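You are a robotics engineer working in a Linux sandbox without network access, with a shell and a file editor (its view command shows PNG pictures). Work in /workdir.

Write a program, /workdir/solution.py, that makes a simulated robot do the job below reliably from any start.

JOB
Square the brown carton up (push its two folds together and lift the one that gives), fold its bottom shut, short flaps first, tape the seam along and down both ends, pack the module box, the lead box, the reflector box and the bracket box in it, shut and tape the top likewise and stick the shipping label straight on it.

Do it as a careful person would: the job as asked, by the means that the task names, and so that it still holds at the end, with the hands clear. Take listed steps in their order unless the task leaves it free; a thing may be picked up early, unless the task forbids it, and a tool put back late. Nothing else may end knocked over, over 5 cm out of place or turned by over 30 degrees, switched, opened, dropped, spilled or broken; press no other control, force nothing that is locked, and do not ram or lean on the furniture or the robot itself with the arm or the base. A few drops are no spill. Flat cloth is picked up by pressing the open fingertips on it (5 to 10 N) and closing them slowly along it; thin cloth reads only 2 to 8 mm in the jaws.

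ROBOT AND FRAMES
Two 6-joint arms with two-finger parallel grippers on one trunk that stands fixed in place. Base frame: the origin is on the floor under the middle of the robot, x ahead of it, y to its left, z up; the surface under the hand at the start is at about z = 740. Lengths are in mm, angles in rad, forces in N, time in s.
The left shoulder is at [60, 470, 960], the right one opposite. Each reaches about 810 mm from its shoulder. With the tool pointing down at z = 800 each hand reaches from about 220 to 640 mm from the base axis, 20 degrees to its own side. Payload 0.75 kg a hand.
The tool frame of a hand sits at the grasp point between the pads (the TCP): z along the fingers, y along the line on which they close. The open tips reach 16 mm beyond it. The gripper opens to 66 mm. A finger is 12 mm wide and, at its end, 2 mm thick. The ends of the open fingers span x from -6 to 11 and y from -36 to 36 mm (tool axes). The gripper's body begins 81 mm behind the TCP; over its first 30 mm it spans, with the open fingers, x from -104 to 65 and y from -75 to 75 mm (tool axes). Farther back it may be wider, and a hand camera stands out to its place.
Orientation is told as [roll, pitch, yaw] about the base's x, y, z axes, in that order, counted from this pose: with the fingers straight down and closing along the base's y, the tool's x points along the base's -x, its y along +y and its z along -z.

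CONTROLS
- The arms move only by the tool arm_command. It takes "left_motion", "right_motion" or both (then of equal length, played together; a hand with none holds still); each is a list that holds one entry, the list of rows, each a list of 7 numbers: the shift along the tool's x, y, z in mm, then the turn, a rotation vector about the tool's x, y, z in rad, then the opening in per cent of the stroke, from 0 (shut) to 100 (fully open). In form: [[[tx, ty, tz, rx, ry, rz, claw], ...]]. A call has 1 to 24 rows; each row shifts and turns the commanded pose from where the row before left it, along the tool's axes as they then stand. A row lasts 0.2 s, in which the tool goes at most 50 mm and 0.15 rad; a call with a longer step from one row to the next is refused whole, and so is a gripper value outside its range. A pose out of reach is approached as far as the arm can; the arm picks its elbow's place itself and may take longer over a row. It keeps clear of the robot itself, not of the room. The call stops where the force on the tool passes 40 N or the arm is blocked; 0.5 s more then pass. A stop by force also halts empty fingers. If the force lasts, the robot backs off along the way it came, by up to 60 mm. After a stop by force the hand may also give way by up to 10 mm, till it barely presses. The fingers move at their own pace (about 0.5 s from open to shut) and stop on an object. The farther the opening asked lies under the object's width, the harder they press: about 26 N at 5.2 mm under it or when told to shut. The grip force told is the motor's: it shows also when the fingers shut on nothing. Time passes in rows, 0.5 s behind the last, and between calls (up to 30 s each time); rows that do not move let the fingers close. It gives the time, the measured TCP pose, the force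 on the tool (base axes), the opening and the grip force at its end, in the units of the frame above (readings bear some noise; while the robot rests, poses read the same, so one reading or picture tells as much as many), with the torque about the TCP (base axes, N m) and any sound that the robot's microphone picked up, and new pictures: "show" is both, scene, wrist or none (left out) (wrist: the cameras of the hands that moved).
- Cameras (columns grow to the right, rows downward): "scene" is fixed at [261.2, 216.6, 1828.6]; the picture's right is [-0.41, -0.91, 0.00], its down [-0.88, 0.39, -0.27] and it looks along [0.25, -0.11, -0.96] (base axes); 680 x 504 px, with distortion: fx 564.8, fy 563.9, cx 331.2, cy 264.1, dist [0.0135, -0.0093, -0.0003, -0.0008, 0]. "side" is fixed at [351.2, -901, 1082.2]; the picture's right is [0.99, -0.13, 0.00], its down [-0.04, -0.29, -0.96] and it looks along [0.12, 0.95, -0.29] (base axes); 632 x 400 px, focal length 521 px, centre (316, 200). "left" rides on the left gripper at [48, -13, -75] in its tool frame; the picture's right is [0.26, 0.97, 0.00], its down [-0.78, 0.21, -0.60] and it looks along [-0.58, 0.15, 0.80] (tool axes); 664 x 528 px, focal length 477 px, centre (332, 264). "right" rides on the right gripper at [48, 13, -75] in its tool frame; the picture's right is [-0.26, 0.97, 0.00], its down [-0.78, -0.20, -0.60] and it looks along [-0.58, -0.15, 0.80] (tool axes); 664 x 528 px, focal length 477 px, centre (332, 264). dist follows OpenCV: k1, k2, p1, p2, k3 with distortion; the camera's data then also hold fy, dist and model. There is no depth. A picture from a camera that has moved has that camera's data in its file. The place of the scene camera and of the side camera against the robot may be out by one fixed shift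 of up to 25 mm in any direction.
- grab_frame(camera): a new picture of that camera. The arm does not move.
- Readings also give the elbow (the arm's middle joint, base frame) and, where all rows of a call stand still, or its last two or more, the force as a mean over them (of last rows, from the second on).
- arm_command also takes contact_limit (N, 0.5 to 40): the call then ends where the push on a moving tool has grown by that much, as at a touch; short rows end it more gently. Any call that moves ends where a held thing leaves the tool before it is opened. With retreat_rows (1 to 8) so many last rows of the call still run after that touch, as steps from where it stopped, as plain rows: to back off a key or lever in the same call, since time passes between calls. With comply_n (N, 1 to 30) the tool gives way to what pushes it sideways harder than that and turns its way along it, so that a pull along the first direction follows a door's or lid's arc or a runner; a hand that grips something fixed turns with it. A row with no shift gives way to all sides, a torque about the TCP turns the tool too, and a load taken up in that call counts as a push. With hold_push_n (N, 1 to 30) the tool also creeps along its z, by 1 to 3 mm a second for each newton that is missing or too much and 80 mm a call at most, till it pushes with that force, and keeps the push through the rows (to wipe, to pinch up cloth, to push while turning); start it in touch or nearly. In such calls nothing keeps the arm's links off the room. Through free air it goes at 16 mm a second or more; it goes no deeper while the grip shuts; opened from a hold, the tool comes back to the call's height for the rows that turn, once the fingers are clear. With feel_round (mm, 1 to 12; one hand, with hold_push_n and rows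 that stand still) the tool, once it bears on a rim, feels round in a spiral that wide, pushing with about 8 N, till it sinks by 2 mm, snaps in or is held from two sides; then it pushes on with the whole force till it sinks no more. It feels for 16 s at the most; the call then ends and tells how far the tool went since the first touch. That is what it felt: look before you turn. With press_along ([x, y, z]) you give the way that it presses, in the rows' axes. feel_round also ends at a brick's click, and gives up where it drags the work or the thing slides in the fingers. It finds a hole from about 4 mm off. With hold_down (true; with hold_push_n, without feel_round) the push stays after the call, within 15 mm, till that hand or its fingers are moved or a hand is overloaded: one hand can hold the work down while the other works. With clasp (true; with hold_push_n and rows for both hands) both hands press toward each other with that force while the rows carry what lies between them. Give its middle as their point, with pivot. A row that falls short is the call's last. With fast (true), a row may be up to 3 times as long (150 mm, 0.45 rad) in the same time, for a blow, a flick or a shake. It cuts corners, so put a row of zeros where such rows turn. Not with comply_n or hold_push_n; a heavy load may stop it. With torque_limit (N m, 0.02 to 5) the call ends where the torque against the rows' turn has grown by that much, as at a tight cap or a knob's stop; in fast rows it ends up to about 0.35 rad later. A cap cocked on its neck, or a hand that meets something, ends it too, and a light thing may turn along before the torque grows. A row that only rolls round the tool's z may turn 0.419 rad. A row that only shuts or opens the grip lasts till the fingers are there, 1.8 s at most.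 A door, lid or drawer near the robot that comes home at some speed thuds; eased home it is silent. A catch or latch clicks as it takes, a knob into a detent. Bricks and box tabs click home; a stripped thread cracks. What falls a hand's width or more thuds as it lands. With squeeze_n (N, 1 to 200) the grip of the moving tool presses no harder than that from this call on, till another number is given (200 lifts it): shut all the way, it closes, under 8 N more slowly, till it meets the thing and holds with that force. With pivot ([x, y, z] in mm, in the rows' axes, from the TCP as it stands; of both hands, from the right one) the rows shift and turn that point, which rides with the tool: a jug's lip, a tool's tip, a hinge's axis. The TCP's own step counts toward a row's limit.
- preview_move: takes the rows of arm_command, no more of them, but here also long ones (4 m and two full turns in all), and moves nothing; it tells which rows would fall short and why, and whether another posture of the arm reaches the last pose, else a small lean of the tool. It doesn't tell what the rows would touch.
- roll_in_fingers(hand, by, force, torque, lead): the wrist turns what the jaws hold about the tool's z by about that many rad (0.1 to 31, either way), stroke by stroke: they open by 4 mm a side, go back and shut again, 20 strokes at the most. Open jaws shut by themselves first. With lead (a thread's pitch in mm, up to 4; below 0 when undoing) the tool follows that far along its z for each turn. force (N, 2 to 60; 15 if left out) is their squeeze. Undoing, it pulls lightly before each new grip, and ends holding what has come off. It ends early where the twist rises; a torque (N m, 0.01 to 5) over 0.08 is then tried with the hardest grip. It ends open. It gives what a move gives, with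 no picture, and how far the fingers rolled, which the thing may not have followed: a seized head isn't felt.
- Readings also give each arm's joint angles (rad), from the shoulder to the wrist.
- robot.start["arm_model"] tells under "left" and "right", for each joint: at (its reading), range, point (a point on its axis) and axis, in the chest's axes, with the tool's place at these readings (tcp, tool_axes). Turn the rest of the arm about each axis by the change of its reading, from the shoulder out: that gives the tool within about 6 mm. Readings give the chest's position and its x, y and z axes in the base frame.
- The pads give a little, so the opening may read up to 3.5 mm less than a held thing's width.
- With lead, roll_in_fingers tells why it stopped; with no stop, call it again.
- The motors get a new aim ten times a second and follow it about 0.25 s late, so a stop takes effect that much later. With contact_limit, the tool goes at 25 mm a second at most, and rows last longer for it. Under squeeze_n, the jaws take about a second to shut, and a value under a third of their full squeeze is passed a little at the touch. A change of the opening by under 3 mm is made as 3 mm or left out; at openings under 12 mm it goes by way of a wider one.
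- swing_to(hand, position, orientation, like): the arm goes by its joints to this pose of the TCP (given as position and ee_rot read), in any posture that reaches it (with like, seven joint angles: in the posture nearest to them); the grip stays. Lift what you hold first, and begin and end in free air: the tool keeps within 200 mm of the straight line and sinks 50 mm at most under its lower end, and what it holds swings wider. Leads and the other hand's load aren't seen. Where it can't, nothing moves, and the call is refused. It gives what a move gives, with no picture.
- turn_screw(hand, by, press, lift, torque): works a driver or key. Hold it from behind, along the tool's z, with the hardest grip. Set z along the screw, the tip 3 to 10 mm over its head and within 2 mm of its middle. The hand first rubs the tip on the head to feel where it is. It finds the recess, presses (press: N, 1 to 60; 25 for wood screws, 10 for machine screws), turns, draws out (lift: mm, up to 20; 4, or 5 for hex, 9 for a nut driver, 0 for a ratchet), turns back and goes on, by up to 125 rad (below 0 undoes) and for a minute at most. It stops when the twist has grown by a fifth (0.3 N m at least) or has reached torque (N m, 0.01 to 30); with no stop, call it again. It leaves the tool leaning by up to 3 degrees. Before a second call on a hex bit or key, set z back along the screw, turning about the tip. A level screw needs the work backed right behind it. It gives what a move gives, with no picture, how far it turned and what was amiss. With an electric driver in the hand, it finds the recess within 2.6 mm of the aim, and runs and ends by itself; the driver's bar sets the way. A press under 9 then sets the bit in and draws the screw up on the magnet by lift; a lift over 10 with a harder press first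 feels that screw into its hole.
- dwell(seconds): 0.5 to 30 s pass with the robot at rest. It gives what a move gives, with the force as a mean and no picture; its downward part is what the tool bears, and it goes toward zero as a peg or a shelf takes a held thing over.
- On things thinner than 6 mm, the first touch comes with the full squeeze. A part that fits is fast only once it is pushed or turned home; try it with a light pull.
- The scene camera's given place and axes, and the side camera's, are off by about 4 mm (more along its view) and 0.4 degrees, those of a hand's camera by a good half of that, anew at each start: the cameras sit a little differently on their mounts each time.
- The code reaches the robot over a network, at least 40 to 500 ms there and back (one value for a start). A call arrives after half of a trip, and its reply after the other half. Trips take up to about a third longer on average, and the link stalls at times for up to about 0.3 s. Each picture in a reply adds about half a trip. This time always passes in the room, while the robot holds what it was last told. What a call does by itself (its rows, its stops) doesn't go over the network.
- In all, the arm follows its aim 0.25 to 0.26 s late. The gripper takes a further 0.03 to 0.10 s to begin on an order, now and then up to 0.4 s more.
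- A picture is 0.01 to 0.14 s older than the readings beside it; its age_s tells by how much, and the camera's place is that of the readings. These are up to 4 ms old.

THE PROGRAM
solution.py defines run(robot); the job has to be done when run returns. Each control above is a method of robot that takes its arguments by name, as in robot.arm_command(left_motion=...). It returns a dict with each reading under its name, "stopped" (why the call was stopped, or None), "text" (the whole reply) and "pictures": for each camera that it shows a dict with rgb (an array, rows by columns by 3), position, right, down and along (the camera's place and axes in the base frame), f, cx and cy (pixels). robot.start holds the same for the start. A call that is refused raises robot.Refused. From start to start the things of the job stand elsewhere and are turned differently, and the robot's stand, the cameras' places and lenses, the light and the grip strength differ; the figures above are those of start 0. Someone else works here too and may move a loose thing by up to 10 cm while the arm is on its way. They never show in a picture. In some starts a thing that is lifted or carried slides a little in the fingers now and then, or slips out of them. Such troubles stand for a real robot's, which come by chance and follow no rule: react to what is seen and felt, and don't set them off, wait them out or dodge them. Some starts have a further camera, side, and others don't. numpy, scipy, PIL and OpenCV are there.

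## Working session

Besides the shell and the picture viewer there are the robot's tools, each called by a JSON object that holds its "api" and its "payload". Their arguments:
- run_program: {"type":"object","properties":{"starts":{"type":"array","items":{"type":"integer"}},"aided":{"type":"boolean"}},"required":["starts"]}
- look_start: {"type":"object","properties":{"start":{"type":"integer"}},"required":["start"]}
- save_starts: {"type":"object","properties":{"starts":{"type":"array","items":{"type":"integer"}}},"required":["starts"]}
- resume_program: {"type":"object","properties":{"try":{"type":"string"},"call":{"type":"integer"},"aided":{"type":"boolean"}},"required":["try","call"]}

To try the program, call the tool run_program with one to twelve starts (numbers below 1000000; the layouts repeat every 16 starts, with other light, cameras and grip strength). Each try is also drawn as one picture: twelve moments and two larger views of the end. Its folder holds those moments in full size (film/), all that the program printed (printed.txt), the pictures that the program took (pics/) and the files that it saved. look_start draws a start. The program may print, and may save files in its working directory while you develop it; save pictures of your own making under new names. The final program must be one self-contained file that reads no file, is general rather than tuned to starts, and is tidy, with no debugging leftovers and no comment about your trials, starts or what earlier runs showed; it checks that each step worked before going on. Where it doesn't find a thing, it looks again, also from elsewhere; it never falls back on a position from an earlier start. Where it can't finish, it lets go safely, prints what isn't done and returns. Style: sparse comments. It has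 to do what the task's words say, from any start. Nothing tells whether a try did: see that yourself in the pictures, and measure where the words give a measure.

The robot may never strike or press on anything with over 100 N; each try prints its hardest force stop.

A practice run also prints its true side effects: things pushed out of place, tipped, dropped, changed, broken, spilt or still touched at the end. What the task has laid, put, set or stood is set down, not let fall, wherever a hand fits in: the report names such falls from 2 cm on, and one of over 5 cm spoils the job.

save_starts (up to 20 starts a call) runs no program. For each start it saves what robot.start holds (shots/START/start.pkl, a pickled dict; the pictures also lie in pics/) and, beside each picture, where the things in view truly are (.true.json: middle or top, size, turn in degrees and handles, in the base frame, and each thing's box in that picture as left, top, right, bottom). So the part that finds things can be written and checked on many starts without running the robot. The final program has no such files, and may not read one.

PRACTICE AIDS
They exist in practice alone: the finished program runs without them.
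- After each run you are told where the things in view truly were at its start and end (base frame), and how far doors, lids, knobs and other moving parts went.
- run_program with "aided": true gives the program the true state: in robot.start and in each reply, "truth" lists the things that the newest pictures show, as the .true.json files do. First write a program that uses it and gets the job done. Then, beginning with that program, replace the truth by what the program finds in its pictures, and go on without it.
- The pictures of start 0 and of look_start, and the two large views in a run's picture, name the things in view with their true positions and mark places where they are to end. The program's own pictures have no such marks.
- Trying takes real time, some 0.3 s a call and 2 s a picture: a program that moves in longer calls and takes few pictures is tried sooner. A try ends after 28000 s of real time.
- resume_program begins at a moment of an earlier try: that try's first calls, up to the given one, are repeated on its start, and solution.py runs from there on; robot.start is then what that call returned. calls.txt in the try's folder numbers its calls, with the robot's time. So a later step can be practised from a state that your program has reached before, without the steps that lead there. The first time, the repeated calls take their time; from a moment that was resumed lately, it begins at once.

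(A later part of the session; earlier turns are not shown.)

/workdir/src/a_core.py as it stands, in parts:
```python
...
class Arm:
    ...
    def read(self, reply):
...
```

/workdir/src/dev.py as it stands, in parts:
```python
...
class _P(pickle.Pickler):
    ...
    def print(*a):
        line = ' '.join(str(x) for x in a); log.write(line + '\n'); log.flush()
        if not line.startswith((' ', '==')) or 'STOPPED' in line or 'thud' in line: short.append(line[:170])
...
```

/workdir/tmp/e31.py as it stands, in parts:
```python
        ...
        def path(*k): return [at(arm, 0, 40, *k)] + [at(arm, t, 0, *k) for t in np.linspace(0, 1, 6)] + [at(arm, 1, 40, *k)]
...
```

```bash
cd /workdir && ls runs/129_start161 runs/129_start161/film; ls runs/129_start161/pics | wc -l; ls runs/129_start161/pics | grep png | tr '\n' ' '; cat runs/129_start161/printed.txt; sed -n 1,400p src/h_tape.py
```

```text
runs/129_start161:
calls.txt
film
film.png
pics
printed.txt
solution.py

runs/129_start161/film:
00_0s.png
01_169s.png
02_513s.png
03_909s.png
04_998s.png
05_1130s.png
06_1389s.png
07_1489s.png
08_1667s.png
09_1801s.png
10_1900s.png
11_1902s.png
224
000_left.png 000_right.png 000_scene.png 000_side.png 004_scene.png 007_left.png 011_left.png 015_left.png 018_left.png 022_left.png 026_left.png 030_left.png 033_left.png 036_scene.png 040_right.png 043_right.png 047_right.png 050_right.png 054_right.png 057_right.png 061_right.png 065_right.png 067_scene.png 068_scene.png 069_scene.png 070_scene.png 071_scene.png 077_left.png 084_scene.png 122_right.png 140_scene.png 148_scene.png 159_scene.png 160_scene.png 168_scene.png 172_scene.png 175_scene.png 185_scene.png 186_scene.png 195_scene.png 218_scene.png 226_scene.png 239_scene.png 246_scene.png 265_scene.png 270_scene.png 280_scene.png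 283_left.png 299_left.png 344_scene.png 345_scene.png 351_left.png 356_right.png 362_scene.png 370_scene.png 378_scene.png 386_scene.png 398_scene.png 399_scene.png 400_scene.png 409_scene.png 420_scene.png 421_scene.png 425_left.png 430_left.png 438_scene.png 450_scene.png 451_scene.png 456_scene.png 463_scene.png 468_left.png 470_left.png 480_scene.png 482_left.png 484_left.png 491_scene.png 500_scene.png 501_scene.png 507_left.png 509_left.png 517_scene.png 527_scene.png 528_scene.png 532_right.png 534_right.png 542_scene.png 554_scene.png 555_scene.png 563_scene.png 573_scene.png 581_scene.png 606_scene.png 616_scene.png 625_scene.png 633_scene.png 650_scene.png 655_scene.png 666_scene.png 669_left.png 685_left.png 727_scene.png 728_scene.png 734_left.png 739_right.png 745_scene.png 752_scene.png 766_scene.png 767_scene.png 797_scene.png 798_scene.png 799_scene.png 800_scene.png 

# ---------------------------------------------------------------- taping

END = LENGTH / 2 + CARD_THICK
TAPING_AZIMUTHS = (-28, -36, -20, -44)


def stretch(*keys):
    """Rows from key to key; each key ends with the number of rows that lead to it."""
    return [keys[0][:-1]] + [row for a, b in zip(keys, keys[1:]) for row in np.linspace(a[:-1], b[:-1], b[-1] + 1)[1:]]


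# The roller's track: along the seam, over the carton's top, the gun's pitch, the shares of the hand's lead and of its push
# on an end wall, and the push down.
TO_FAR_END = stretch((END + 36, 30, 100, 0, 0, 0, 0), (END + 30, -48, 128, 0, 0, 0, 7), (END + 14, -48, 130, 0, 0, 0, 3))
UP_THE_END = stretch((END + 12, -48, 130, 1, 1, 0, 0), (END + 12, -9, 130, 1, 1, 0, 7))
OFF_THE_END = stretch((END + 12, -9, 130, 1, 1, 0, 0), (END + 12, -9, 130, 0.2, 0.55, 0, 5), (END + 15, -2, 128, 0, 0, 0, 3),
                      (END + 14, 42, 103, 0, 0, 0, 7))
ONTO_THE_TOP = stretch((END + 8, 42, 100, 0, 0, 0, 0), (END - 16, 38, 84, 0, 0, 0, 6), (END - 16, 18, 81, 0, 0, 0, 5),
                       (END - 16, 13, 81, 0, 0, 9, 4))
FIRST_HALF = stretch((END - 22, 11, 83, 0, 0, 10, 0), (END - 40, 11, 88, 0, 0, 10, 3), (0, 11, 88, 0, 0, 10, 12))
SECOND_HALF = stretch((-5, 11, 88, 0, 0, 10, 0), (-END + 20, 11, 86, 0, 0, 10, 14), (-END + 3, 11, 86, 0, 0, 9, 6),
                      (-END + 3, 20, 86, 0, 0, 0, 3), (-END - 12, 24, 60, 0, 0, 0, 6), (-END - 24, 12, 30, 0, 0, 0, 7),
                      (-END - 22, -13, 20, 0, 0, 0, 4), (-END - 14, -13, 20, 0, 0, 0, 2))
DOWN_THE_END = stretch((-END - 12, -13, 20, -1, -1, 0, 0), (-END - 12, -46, 32, -1, -1, 0, 6))
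CUT = stretch((-END - 12, -46, 32, -1, -1, 0, 0), (-END - 12, -46, 32, -0.2, -0.55, 0, 5), (-END - 20, -42, 37, 0, 0, 0, 3),
              (-END - 26, -5, 55, 0, 0, 0, 6), (-END - 45, 30, 76, 0, 0, 0, 6), (-END - 85, 50, 85, 0, 0, 0, 5))
# How far the fingers stand open when the handle is levered round in them by so many degrees.
PRY_ANGLES = np.arange(0.0, 40)
PRY_WIDTHS = 21.8 / np.cos(rad(PRY_ANGLES)) + 12 * np.tan(rad(PRY_ANGLES))


def gun_axes(azimuth, pitch):
    return rot_z(rad(azimuth)) @ rot_x(np.pi / 2) @ rot_z(-rad(pitch))


def gun_at(carton, s, z, pitch, lead=0.0):
    """The gun's pose with its roller at s along the seam and z over the shut flaps, turned on about the grip by the lead."""
    grip = GUN_HOLD[:3, 3]
    return carton.top() @ pose((s, 0, z), gun_axes(0, pitch)) @ pose(grip - ROLLER, rot_z(-rad(lead))) @ pose(-grip)


def track_of(carton, hold):
    steps = (TO_FAR_END + UP_THE_END + OFF_THE_END + FIRST_HALF + SECOND_HALF + DOWN_THE_END + CUT)[::4] + CUT[-1:]
    return [gun_at(carton, *step[:3], 22 * step[3]) @ hold for step in steps]


def outreach(arm, poses):
    """How far out from the shoulder the wrist gets; far out, the shoulder cannot lift the gun."""
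    return max(np.linalg.norm((apply(T, (0, 0, -HAND)) - arm.shoulder)[:2]) for T in poses)


def plan_track(job, carton, hold, spare=0.0):
    arm, poses = job.rig.right, track_of(carton, hold)
    points = np.vstack([BODY, apply(inv(hold), GUN_POINTS)])
    cost, _, posture = rate(arm, [(0, poses, None)], points, job.solids("tape gun") + [PLATE], 25, bend=-1)
    reach = outreach(arm, poses)
    check(reach < 535 - spare, "the seam is too far for the tape gun")
    return cost + max(0.0, reach - 490) / 20, posture


def raising(lying, azimuth, slide):
    """The gun's way from lying to hanging nose down. While it is flat, the table bears its nose, which slides back."""
    nose = ROLLER - GUN_LEVEL * EZ
    first = lying @ pose(nose)
    last, way = pose(first[:3, 3] - slide * lying[:3, 0], gun_axes(azimuth, 70)), []
    for t in np.linspace(0, 1, 33):
        T = blend(first, last, t) @ pose(-nose)
        lift = TABLE - apply(T, GUN_POINTS)[:, 2].min() - 2 + 500 * max(0, t - 0.8)
        way.append(shifted(T, lift * EZ))
    return way


def plan_gun(job, carton, spare=0.0):
    """The right hand's way with the gun. It takes the handle aslant, so that the wrist need not flip afterwards."""
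    options, lying, grip = [], job.places["tape gun"], GUN_HOLD[:3, 3]
    for slant, turn, slide in product((11, 15), (-20, 0, -40, 20), (70, 130, 190)):
        first = lying @ pose(grip + EZ, rot_x(rad(slant))) @ pose(-grip)
        way = [T @ GUN_HOLD for T in [first] + raising(first, np.degrees(heading(lying)) + turn, slide)]
        cost = (slant - 11) / 8 + abs(turn + 20) / 60 + slide / 400 + max(0.0, outreach(job.rig.right, way[8:]) - 440) / 40
        options.append((cost, reaching(way[0])[:2] + way[1::4], way))
    points = np.vstack([BODY, finger_points(GUN_OPENING), apply(inv(GUN_HOLD), GUN_POINTS)])
    return rate(job.rig.right, options, points, job.solids("tape gun") + [carton.bulk(spare)], 20, bend=-1)


def straddle(carton, R, fold, out=0.0):
    """Open fingertips on both long flaps, one on each side of the seam, and their opening."""
    _, y, z = apply(inv(carton.place) @ carton.flap(0, fold), (-CARD_THICK / 2, 0, 56))
    return carton.place @ tip_at((-75, 0, z + out + 6 * abs(R[2, 0])), R), 2 * y


def plan_straddle(job, carton):
    axes = [(abs(tilt - 35) / 20 + roll / 900, stance(0, tilt, roll)) for tilt in (35, 25, 45) for roll in (0, 180)]
    options = [(cost, [straddle(carton, R, *key)[0] for key in ((50, 45), (90, 0))], R) for cost, R in axes]
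    return rate(job.rig.left, options, OPEN_HAND, job.solids())


def plan_steady(job, carton):
    """The left fingertips on the flap beside the seam, out of the gun's way."""
    options = []
    for azimuth in (-90, -75, -60):
        for s in (0, -30):
            poses = [carton.place @ touch(vec(s, 58, carton.level + CARD_THICK / 2), EZ, stance(azimuth, 40, 180), out)
                     for out in (50, 0)]
            options.append(((90 + azimuth) / 60 - s / 100, poses, poses[1]))
    return rate(job.rig.left, options, SHUT_HAND, job.solids())


def taping_cost(job, carton, spare=1.0):
    """How hard it is to tape the carton at this place; with spare, it may also end up a little off it."""
    shut = carton.facing_away().but(short=90.0, long=50.0)
    check(abs(azimuth_of(shut.place[:3, 0]) + 32) < 23 - 5 * spare, "the seam lies askew for the tape gun")
    cost = plan_track(job, shut, GUN_HOLD, 8 * spare)[0] + plan_straddle(job, shut)[0] + plan_steady(job, shut)[0]
    plan_gun(job, shut, 9 * spare)
    return cost


def take_gun(job):
    arm, lying = job.rig.right, job.places["tape gun"]
    _, way, posture = plan_gun(job, job.carton)
    pinch_gun(job, way[0], posture)
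    hold = inv(pose((4.5, -2, 1.5), rot_y(rad(1.5)))) @ GUN_HOLD
    job.take_up(arm, "tape gun", hold)
    job.way_back[arm] = [lying] + [T @ inv(hold) for T in way[1:]], GUN_OPENING
    job.rig.play({arm: way[1:]})
    job.check_grip(arm)


def sight_roller(job, loose_end=True):
    """Sees with the left camera where the roller hangs, and corrects the hold for the gun's twist."""
    rig, arm = job.rig, job.rig.right
    rig.settle(arm, within=3)
    job.check_grip(arm)
    hold, view = job.held[arm][1], rig.look(rig.left)
    gun = arm.place() @ inv(hold)
    facing = pose(apply(gun, ROLLER), np.column_stack([EZ, gun[:3, 2], np.cross(EZ, gun[:3, 2])]))
    leeway = 40.0 * loose_end
    tape = view.flatten(facing, np.arange(-22 - leeway, 11 + leeway), np.arange(-106.0, 107), np.float32(view.tinted(12, 48, 0.5)))
    shape = np.full((33, 73), -0.4, np.float32)
    shape[:10], shape[10:, 12:-12] = -1.2 * loose_end, 1
    score = cv2.matchTemplate(tape, shape, cv2.TM_CCORR) / (shape > 0).sum()
    up, aside = np.unravel_index(score.argmax(), score.shape) - vec(leeway, 70)
    twist = pose(GUN_HOLD[:3, 3], rot_y(-aside / (ROLLER - GUN_HOLD[:3, 3])[0])) @ pose(-GUN_HOLD[:3, 3])
    if score.max() > 0.55:
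        job.take_up(arm, "tape gun", inv(twist) @ hold)
    check(score.max() > 0.55 and abs(up) < 18 and apart(job.held[arm][1], GUN_HOLD)[1] < rad(12), "the gun has slid in the fingers")


def roll_along(job, steps, lead=0.0, push=0.0, rise=0.0, shift=0.0):
    arm, carton = job.rig.right, job.carton
    hold = job.held[arm][1]
    job.rig.play({arm: [gun_at(carton, s + shift, z + rise * abs(share), pitch, lead * share) @ hold for s, z, pitch, share, *_ in steps]},
                 loads={arm: [[(carton.place[:3, :3] @ (push * share, 0, down), apply(inv(hold), ROLLER))]
                              for *_, share, down in steps]})


def pry_of(arm):
    return np.interp(arm.width, PRY_WIDTHS, PRY_ANGLES)


def roller_at(job, way=0):
    """Where the roller is over the carton's top; way tells which way round the handle may be levered."""
    arm, grip = job.rig.right, GUN_HOLD[:3, 3]
    gun = arm.place() @ inv(job.held[arm][1]) @ pose(grip, rot_z(rad(way * pry_of(arm))))
    return apply(inv(job.carton.top()) @ gun, ROLLER - grip)


def press_wall(job, step, within, harder=0, lead=0.0, push=0.0, rise=0.0):
    """Presses the roller on an end wall at the step's height. That levers the fingers open, which gauges the push;
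    the hand turns on by the same angle, its lead. Gives the lead, the push and the rise that it takes."""
    arm, last, firm = job.rig.right, -np.inf, False
    enough = np.interp(arm.squeeze, (21, 33), (13, 5)) + harder
    for _ in range(14):
        pried, (s, _, z) = pry_of(arm), roller_at(job, step[3])
        check(abs(s) > END - 4, "the roller has not met the end of the carton")
        firm, low = firm or pried > enough or push > 13 + harder / 2, step[1] - z
        if firm and abs(low) < within:
            break
        if not firm:
            if pried < last + 2.5 and (push or abs(low) < 6):
                push += 1.5 + 1.5 * (not push)
            rise, lead, last = rise - 1.6 * (pried + 1 - lead), pried + 1, pried
        rise = np.clip(rise + 0.6 * low, -30, 30)
        roll_along(job, [step], lead, push, rise)
    return lead, push, rise


def lift_off(rig, arm):
    arm.load = []
    rig.move(arm, arm.goal() @ pose((0, 0, -15)), step=5)
    rig.move(arm, arm.goal() @ pose((0, 0, -40)))


def press_flaps(job):
    """Holds both long flaps down with the left fingertips."""
    rig, arm, carton = job.rig, job.rig.left, job.carton
    _, R, posture = plan_straddle(job, carton)
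    job.go(arm, posture, STROKE)
    job.glance()
    steps = [(50, out) for out in (32, 20, 10, 0)] + [(fold, 0) for fold in (*range(53, 91, 3), 90, 90)]
    poses, openings = zip(*(straddle(carton, R, *step) for step in steps))
    rig.play({arm: poses}, {arm: openings}, {arm: [[(np.interp(fold, [53, 90], [0, 14]) * EZ, TIP)] for fold, _ in steps]})
    arm.load = [(14 * EZ, TIP)]
    check(abs(arm.miss()[2]) < 7, "the long flaps do not lie down")
    job.carton = carton.but(long=90.0)


def start_strip(job):
    """Rolls the tape up the far end, where it is heard to come off the roll. Tells how far out that end was felt."""
    rig, arm = job.rig, job.rig.right
    job.go(arm, plan_track(job, job.carton, job.held[arm][1])[1])
    for harder in (0, 4, 8):
        sight_roller(job)
        rig.heard = ""
        roll_along(job, TO_FAR_END)
        pressing = press_wall(job, UP_THE_END[0], 12, harder)
        roll_along(job, UP_THE_END, *pressing)
        pressing = press_wall(job, UP_THE_END[-1], 4, harder, *pressing)
        stuck, out = "rip" in rig.heard, roller_at(job, 1)[0] - UP_THE_END[-1][0]
        rig.heard = ""
        roll_along(job, OFF_THE_END[:None if stuck else 8], *pressing)
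        if stuck:
            return out
        rig.move(arm, *(gun_at(job.carton, *step[:3]) @ job.held[arm][1] for step in TO_FAR_END[7::-7]), step=15)
    raise Failed("the tape does not take on the carton")


def land_roller(job, out):
    """Sets the roller on the top just behind the edge, and corrects the hold for the gun's creep along its handle."""
    arm = job.rig.right
    sight_roller(job, loose_end=False)
    for farther in (0, 8):
        roll_along(job, ONTO_THE_TOP, shift=min(out, 0) - farther)
        z = roller_at(job)[2]
        if z > -2 and pry_of(arm) < 8:
            return job.take_up(arm, "tape gun", pose((11 - z, 0, 0)) @ job.held[arm][1])
        roll_along(job, OFF_THE_END[8:])
    raise Failed("the roller has not got on to the carton")


def finish_strip(job):
    """Rolls the tape down the near end, again and harder if it is not heard to take, and cuts it.
    Tells whether it has stayed in one piece."""
    rig, whole = job.rig, True
    for harder in (0, 4, 8):
        whole, rig.heard = whole and "snap" not in rig.heard, ""
        pressing = press_wall(job, DOWN_THE_END[0], 7, harder)
        whole = whole and "snap" not in rig.heard
        roll_along(job, DOWN_THE_END, *pressing)
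        pressing = press_wall(job, DOWN_THE_END[-1], 8, harder, *pressing)
        if "rip" in rig.heard or harder == 8:
            break
        roll_along(job, CUT[:8] + stretch((*CUT[8], 0), (*SECOND_HALF[-3], 5), (*SECOND_HALF[-1], 2)), *pressing)
    roll_along(job, CUT, *pressing)
    return whole


def steady_carton(job):
    """Shifts the left hand from the seam to the flap beside it."""
    rig, arm = job.rig, job.rig.left
    lift_off(rig, arm)
    _, steady, posture = plan_steady(job, job.carton)
    job.go(arm, posture, 0)
    rig.move(arm, shifted(steady, 8 * EZ), step=12)
    rig.move(arm, steady, step=3)
    arm.load = [(14 * EZ, TIP)]
    rig.play({arm: [steady] * 2})


def withdraw_gun(job):
    """Takes the gun back over the carton, leaning it so that the wrist keeps off its dead point."""
    arm, (s, _, z) = job.rig.right, roller_at(job)
    out = np.copysign(max(abs(s), (END + 50) * (z < 0)), s)
    job.rig.move(arm, *(job.carton.top() @ pose((s, 0, z), rot_x(rad(tilt)) @ gun_axes(0, 85)) @ pose(-ROLLER) @ job.held[arm][1]
                        for s, z, tilt in ((out, z + 5, 0), (out, 75, 12), (END, 75, 12))), step=18)


def lay_tape(job):
    """One strip up the far end, along the seam and down the near end. Tells whether it has stayed in one piece."""
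    rig = job.rig
    left, right = rig.arms
    press_flaps(job)
    try:
        land_roller(job, start_strip(job))
        roll_along(job, FIRST_HALF)
        steady_carton(job)
        roll_along(job, SECOND_HALF)
        return finish_strip(job)
    finally:
        if right in job.held:
            withdraw_gun(job)
        lift_off(rig, left)
        job.carton.long = 50.0


def tape_on(view, frame, lengths):
    """For each length along the frame's x, whether the tape's colour shows there, and the brightness against the card's.
    Tape is more saturated than card or, in glare, redder."""
    def against_card(image):
        strip, *sides = (np.median(view.flatten(frame, lengths, np.arange(y - 8.0, y + 9, 2), image), axis=1) for y in (0, -51, 51))
        return strip / np.maximum(np.median(sides), 1e-3)

    red, green, blue = view.rgb.transpose(2, 0, 1)
    tinted = (against_card((red - blue) / (red + 1)) > 1.16) | (against_card((red - green) / np.maximum(red - blue, 1)) > 1.08)
    return tinted, against_card(red)


def seam_taped(job):
    """Whether tape shows on the upper seam, and the share of the seam that has its colour or its glare."""
    tinted, bright = tape_on(job.rig.look(), job.carton.top(), np.arange(-102.0, 103, 3))
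    tinted &= bright > 0.92
    return tinted.mean() > 0.25, (tinted | (bright > 1.035)).mean()


def tape_holds(job):
    """Looks at the seam and at both ends."""
    rig, top = job.rig, job.carton.facing_away().top()
    shows, share = seam_taped(job)
    if not shows or share < 0.9:
        return False
    for arm, end in ((rig.left, top @ pose(R=rot_z(np.pi))), (rig.right, top)):
        down = end @ pose((END, 0, 0), rot_y(np.pi / 2))
        inward = azimuth_of(-end[:3, 0])
        directions = [(inward - turn, tilt) for turn in (40, 20, 55, 0, -25) for tilt in (55, 42, 68)]
        if tape_on(job.peek(arm, apply(down, (30, 0, 0)), directions, 230), down, np.arange(8.0, 33, 2))[0].mean() < 0.9:
            return False
    return True


def apply_tape(job):
    recover_gun(job)
    if job.carton.long < 41:
        fold_long_flaps(job)
        job.survey(free=("long",))
    try:
        taping_cost(job, job.carton, 0)
    except Failed:
        arrange(job, lambda carton: taping_cost(job, carton), TAPING_AZIMUTHS)
    job.carton = job.carton.facing_away()
    take_gun(job)
    job.strip_laid = lay_tape(job)
    job.put_back(job.rig.right)


def tape_seam(job):
    if not job.strip_laid:
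        apply_tape(job)
    elif job.gun_dropped:
        with suppress(Failed):
            recover_gun(job)
    survey_seam(job)
    holds, job.strip_laid = job.strip_laid and tape_holds(job), False
    check(holds, "the tape does not run along the seam and down both ends")
    job.carton.long = 90.0
```

```bash
cd /workdir && cat tmp/lib.py; cat src/k_run.py
```

```text
import glob
for _f in sorted(glob.glob('/workdir/src/[a-z]_*.py')) + ['/workdir/src/dev.py']: exec(compile(open(_f).read(), _f, 'exec'))
def bgr(a): return np.clip(a, 0, 255).astype(np.uint8)[..., ::-1].copy()
def show(ims, cols, sc=1):
    ims=[cv2.resize(i,None,fx=sc,fy=sc,interpolation=cv2.INTER_AREA) for i in ims]
    H=max(i.shape[0] for i in ims); W=max(i.shape[1] for i in ims)
    ims=[cv2.copyMakeBorder(i,0,H-i.shape[0],0,W-i.shape[1],0) for i in ims]
    while len(ims)%cols: ims.append(np.zeros_like(ims[0]))
    cv2.imwrite('/workdir/tmp/m.png',np.vstack([np.hstack(ims[i:i+cols]) for i in range(0,len(ims),cols)]))
def load_view(job, path, opening=None):
    """A stored picture as Rig.look would give it."""
    from PIL import Image
    path = path if path.startswith('/') else '/workdir/runs/' + path
    pic = json.load(open(path[:-4] + '.json')); pic['rgb'] = np.asarray(Image.open(path).convert('RGB'))
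    name = path[:-4].split('_')[-1]; arm = dict(left=job.rig.left, right=job.rig.right).get(name)
    old = Rig.call; Rig.call = lambda *a, **k: dict(pictures={name: pic})
    try: v = job.rig.look(arm)
    finally: Rig.call = old
    if opening is not None: v.opening = opening
    return v
def overlay(view, solids, mask=None, hidden=None, colour=(0, 255, 0)):
    im = bgr(view.rgb)
    if hidden is not None: im[hidden] = im[hidden] // 2 + (60, 0, 0)
    if mask is not None: cv2.drawContours(im, cv2.findContours(np.uint8(mask), cv2.RETR_LIST, cv2.CHAIN_APPROX_NONE)[0], -1, (0, 0, 255), 1)
    cv2.drawContours(im, cv2.findContours(np.uint8(view.shade(solids)), cv2.RETR_LIST, cv2.CHAIN_APPROX_NONE)[0], -1, colour, 1)
    return im
def pictures_of(run):
    """(call number, path, camera) of every picture that a try took."""
    calls = [int(l.split()[0]) for l in open(f'/workdir/runs/{run}/calls.txt') if 'grab_frame' in l and l[0].isdigit()]
    pics = sorted((p for p in glob.glob(f'/workdir/runs/{run}/pics/*.png') if not os.path.basename(p).startswith('000')), key=lambda p: int(os.path.basename(p).split('_')[0]))
    return [(n, p, p[:-4].split('_')[-1]) for n, p in zip(calls, pics)], len(calls) - len(pics)
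def ck_call(path):
    class U(pickle.Unpickler):
        def persistent_load(self, k): return None if k == 'robot' else globals()[k[4:]]
    return U(open('/workdir/runs/' + path, 'rb')).load()[0]


# ---------------------------------------------------------------- the whole job

def back_off(job):
    """Takes each hand away from what it may be touching."""
    rig = job.rig
    for arm in rig.arms:
        if arm in job.held and job.held[arm][0] != "label" and arm.width < 12:
            job.lose(arm)
        arm.load = arm.load[:1] * (arm in job.held)
        here, solids = arm.place(), job.solids() + [job.carton.bulk()] if job.board is not None else []
        if room([here], np.vstack([OPEN_HAND, arm.carried]), solids + [TOP]) < 25:
            for back, up in ((45, 45), (45, 10), (20, 40), (15, 0), (0, 45)):
                try:
                    rig.move(arm, here @ pose((0, 0, -back / 3)), shifted(here @ pose((0, 0, -back)), up * EZ), step=8)
                    break
                except (Failed, rig.robot.Refused):
                    continue


def attempt(job, step, *arguments, tries=4):
    for left in range(tries, 0, -1):
        try:
            for arm in [arm for arm, (name, _) in job.held.items() if name != "label"]:
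                job.put_back(arm)
            return step(job, *arguments)
        except Exception as trouble:
            print(f"{step.__name__.replace('_', ' ')}: {trouble}")
            back_off(job)
            if left == 1:
                raise


def stand_back(job):
    """Leaves both hands empty and clear."""
    for arm in job.rig.arms:
        try:
            if arm in job.held:
                job.put_back(arm)
            if job.board is not None:
                job.park(arm)
        except Exception as trouble:
            print(f"standing back: {trouble}")


STEPS = [("finding the things", [(calibrate,), (take_stock,)]),
         ("squaring the carton", [(open_flat,), (stand_up,), (make_square,)]),
         ("shutting the bottom", [(fold_short_flaps,), (fold_long_flaps,)]),
         ("taping the bottom", [(tape_seam,)]),
         ("packing", [(turn_over,), (spread_flaps,), (pack, "module box"), (shove_module,),
                      (pack, "lead box"), (pack, "reflector box"), (pack, "bracket box")]),
         ("shutting the top", [(fold_short_flaps,), (fold_long_flaps,)]),
         ("taping the top", [(tape_seam,)]),
         ("labelling", [(stick_label,)]),
         ("putting the tape gun back", [(return_gun,)])]


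def run(robot):
    job = Job(Rig(robot))
    for n, (_, steps) in enumerate(STEPS):
        try:
            for step in steps:
                attempt(job, *step)
        except Exception:
            print("Not done:", ", ".join(name for name, _ in STEPS[n:]))
            break
    stand_back(job)
```

```bash
cd /workdir && cat > tmp/tabs.py <<'E'
import sys, glob, os, re, cv2, numpy as np
run, starts = sys.argv[1], sys.argv[2:]
rows=[]
for s in starts:
    d=f'/workdir/runs/{run}_start{s}'
    ps=sorted((p for p in glob.glob(d+'/pics/*.png') if not os.path.basename(p).startswith('000')), key=lambda p:int(os.path.basename(p).split('_')[0]))
    cams=[p[:-4].split('_')[-1] for p in ps]
    pairs=[i for i in range(1,len(ps)-1) if cams[i]=='left' and cams[i+1]=='right' and cams[i-1]=='scene' and int(os.path.basename(ps[i]).split('_')[0])>250]
    print(s,[os.path.basename(ps[i]) for i in pairs], open(d+'/printed.txt').read().strip().replace('\n',' | ')[:300])
    ims=[]
    for i in ([pairs[0], pairs[-1]] if pairs else []):
        for p in ps[i:i+2]:
            im=cv2.resize(cv2.imread(p),(400,318),interpolation=cv2.INTER_AREA)
            cv2.putText(im,s+' '+os.path.basename(p)[:-4],(4,18),0,0.6,(0,255,255),2); ims.append(im)
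    if ims: rows.append(np.hstack(ims))
cv2.imwrite(sys.argv[0].replace('tabs.py','m.png'),np.vstack(rows))
E
python3 tmp/tabs.py 129 159 160 161 162 && cp tmp/m.png tmp/t1.png; python3 tmp/tabs.py 129 163 164 166 167 && cp tmp/m.png tmp/t2.png; python3 tmp/tabs.py 129 168 169 170 && cp tmp/m.png tmp/t3.png
```

```text
159 ['391_left.png', '846_left.png'] pack: stopped in row 5 (left hand): the held thing left the tool; the commanded pose is now the measured one | pack: stopped in row 6 (left hand): the held thing left the tool; the commanded pose is now the measured one | pack: stopped in row 7 (left hand): the held thing left the tool; the commande
160 ['409_left.png', '794_left.png'] 
161 ['351_left.png', '734_left.png'] 
162 ['395_left.png', '723_left.png'] 
163 ['386_left.png', '771_left.png'] 
164 ['389_left.png', '809_left.png'] 
166 ['372_left.png', '782_left.png'] 
167 ['396_left.png', '814_left.png'] 
168 ['393_left.png', '870_left.png'] 
169 ['370_left.png', '815_left.png'] 
170 ['391_left.png', '798_left.png'] 
```

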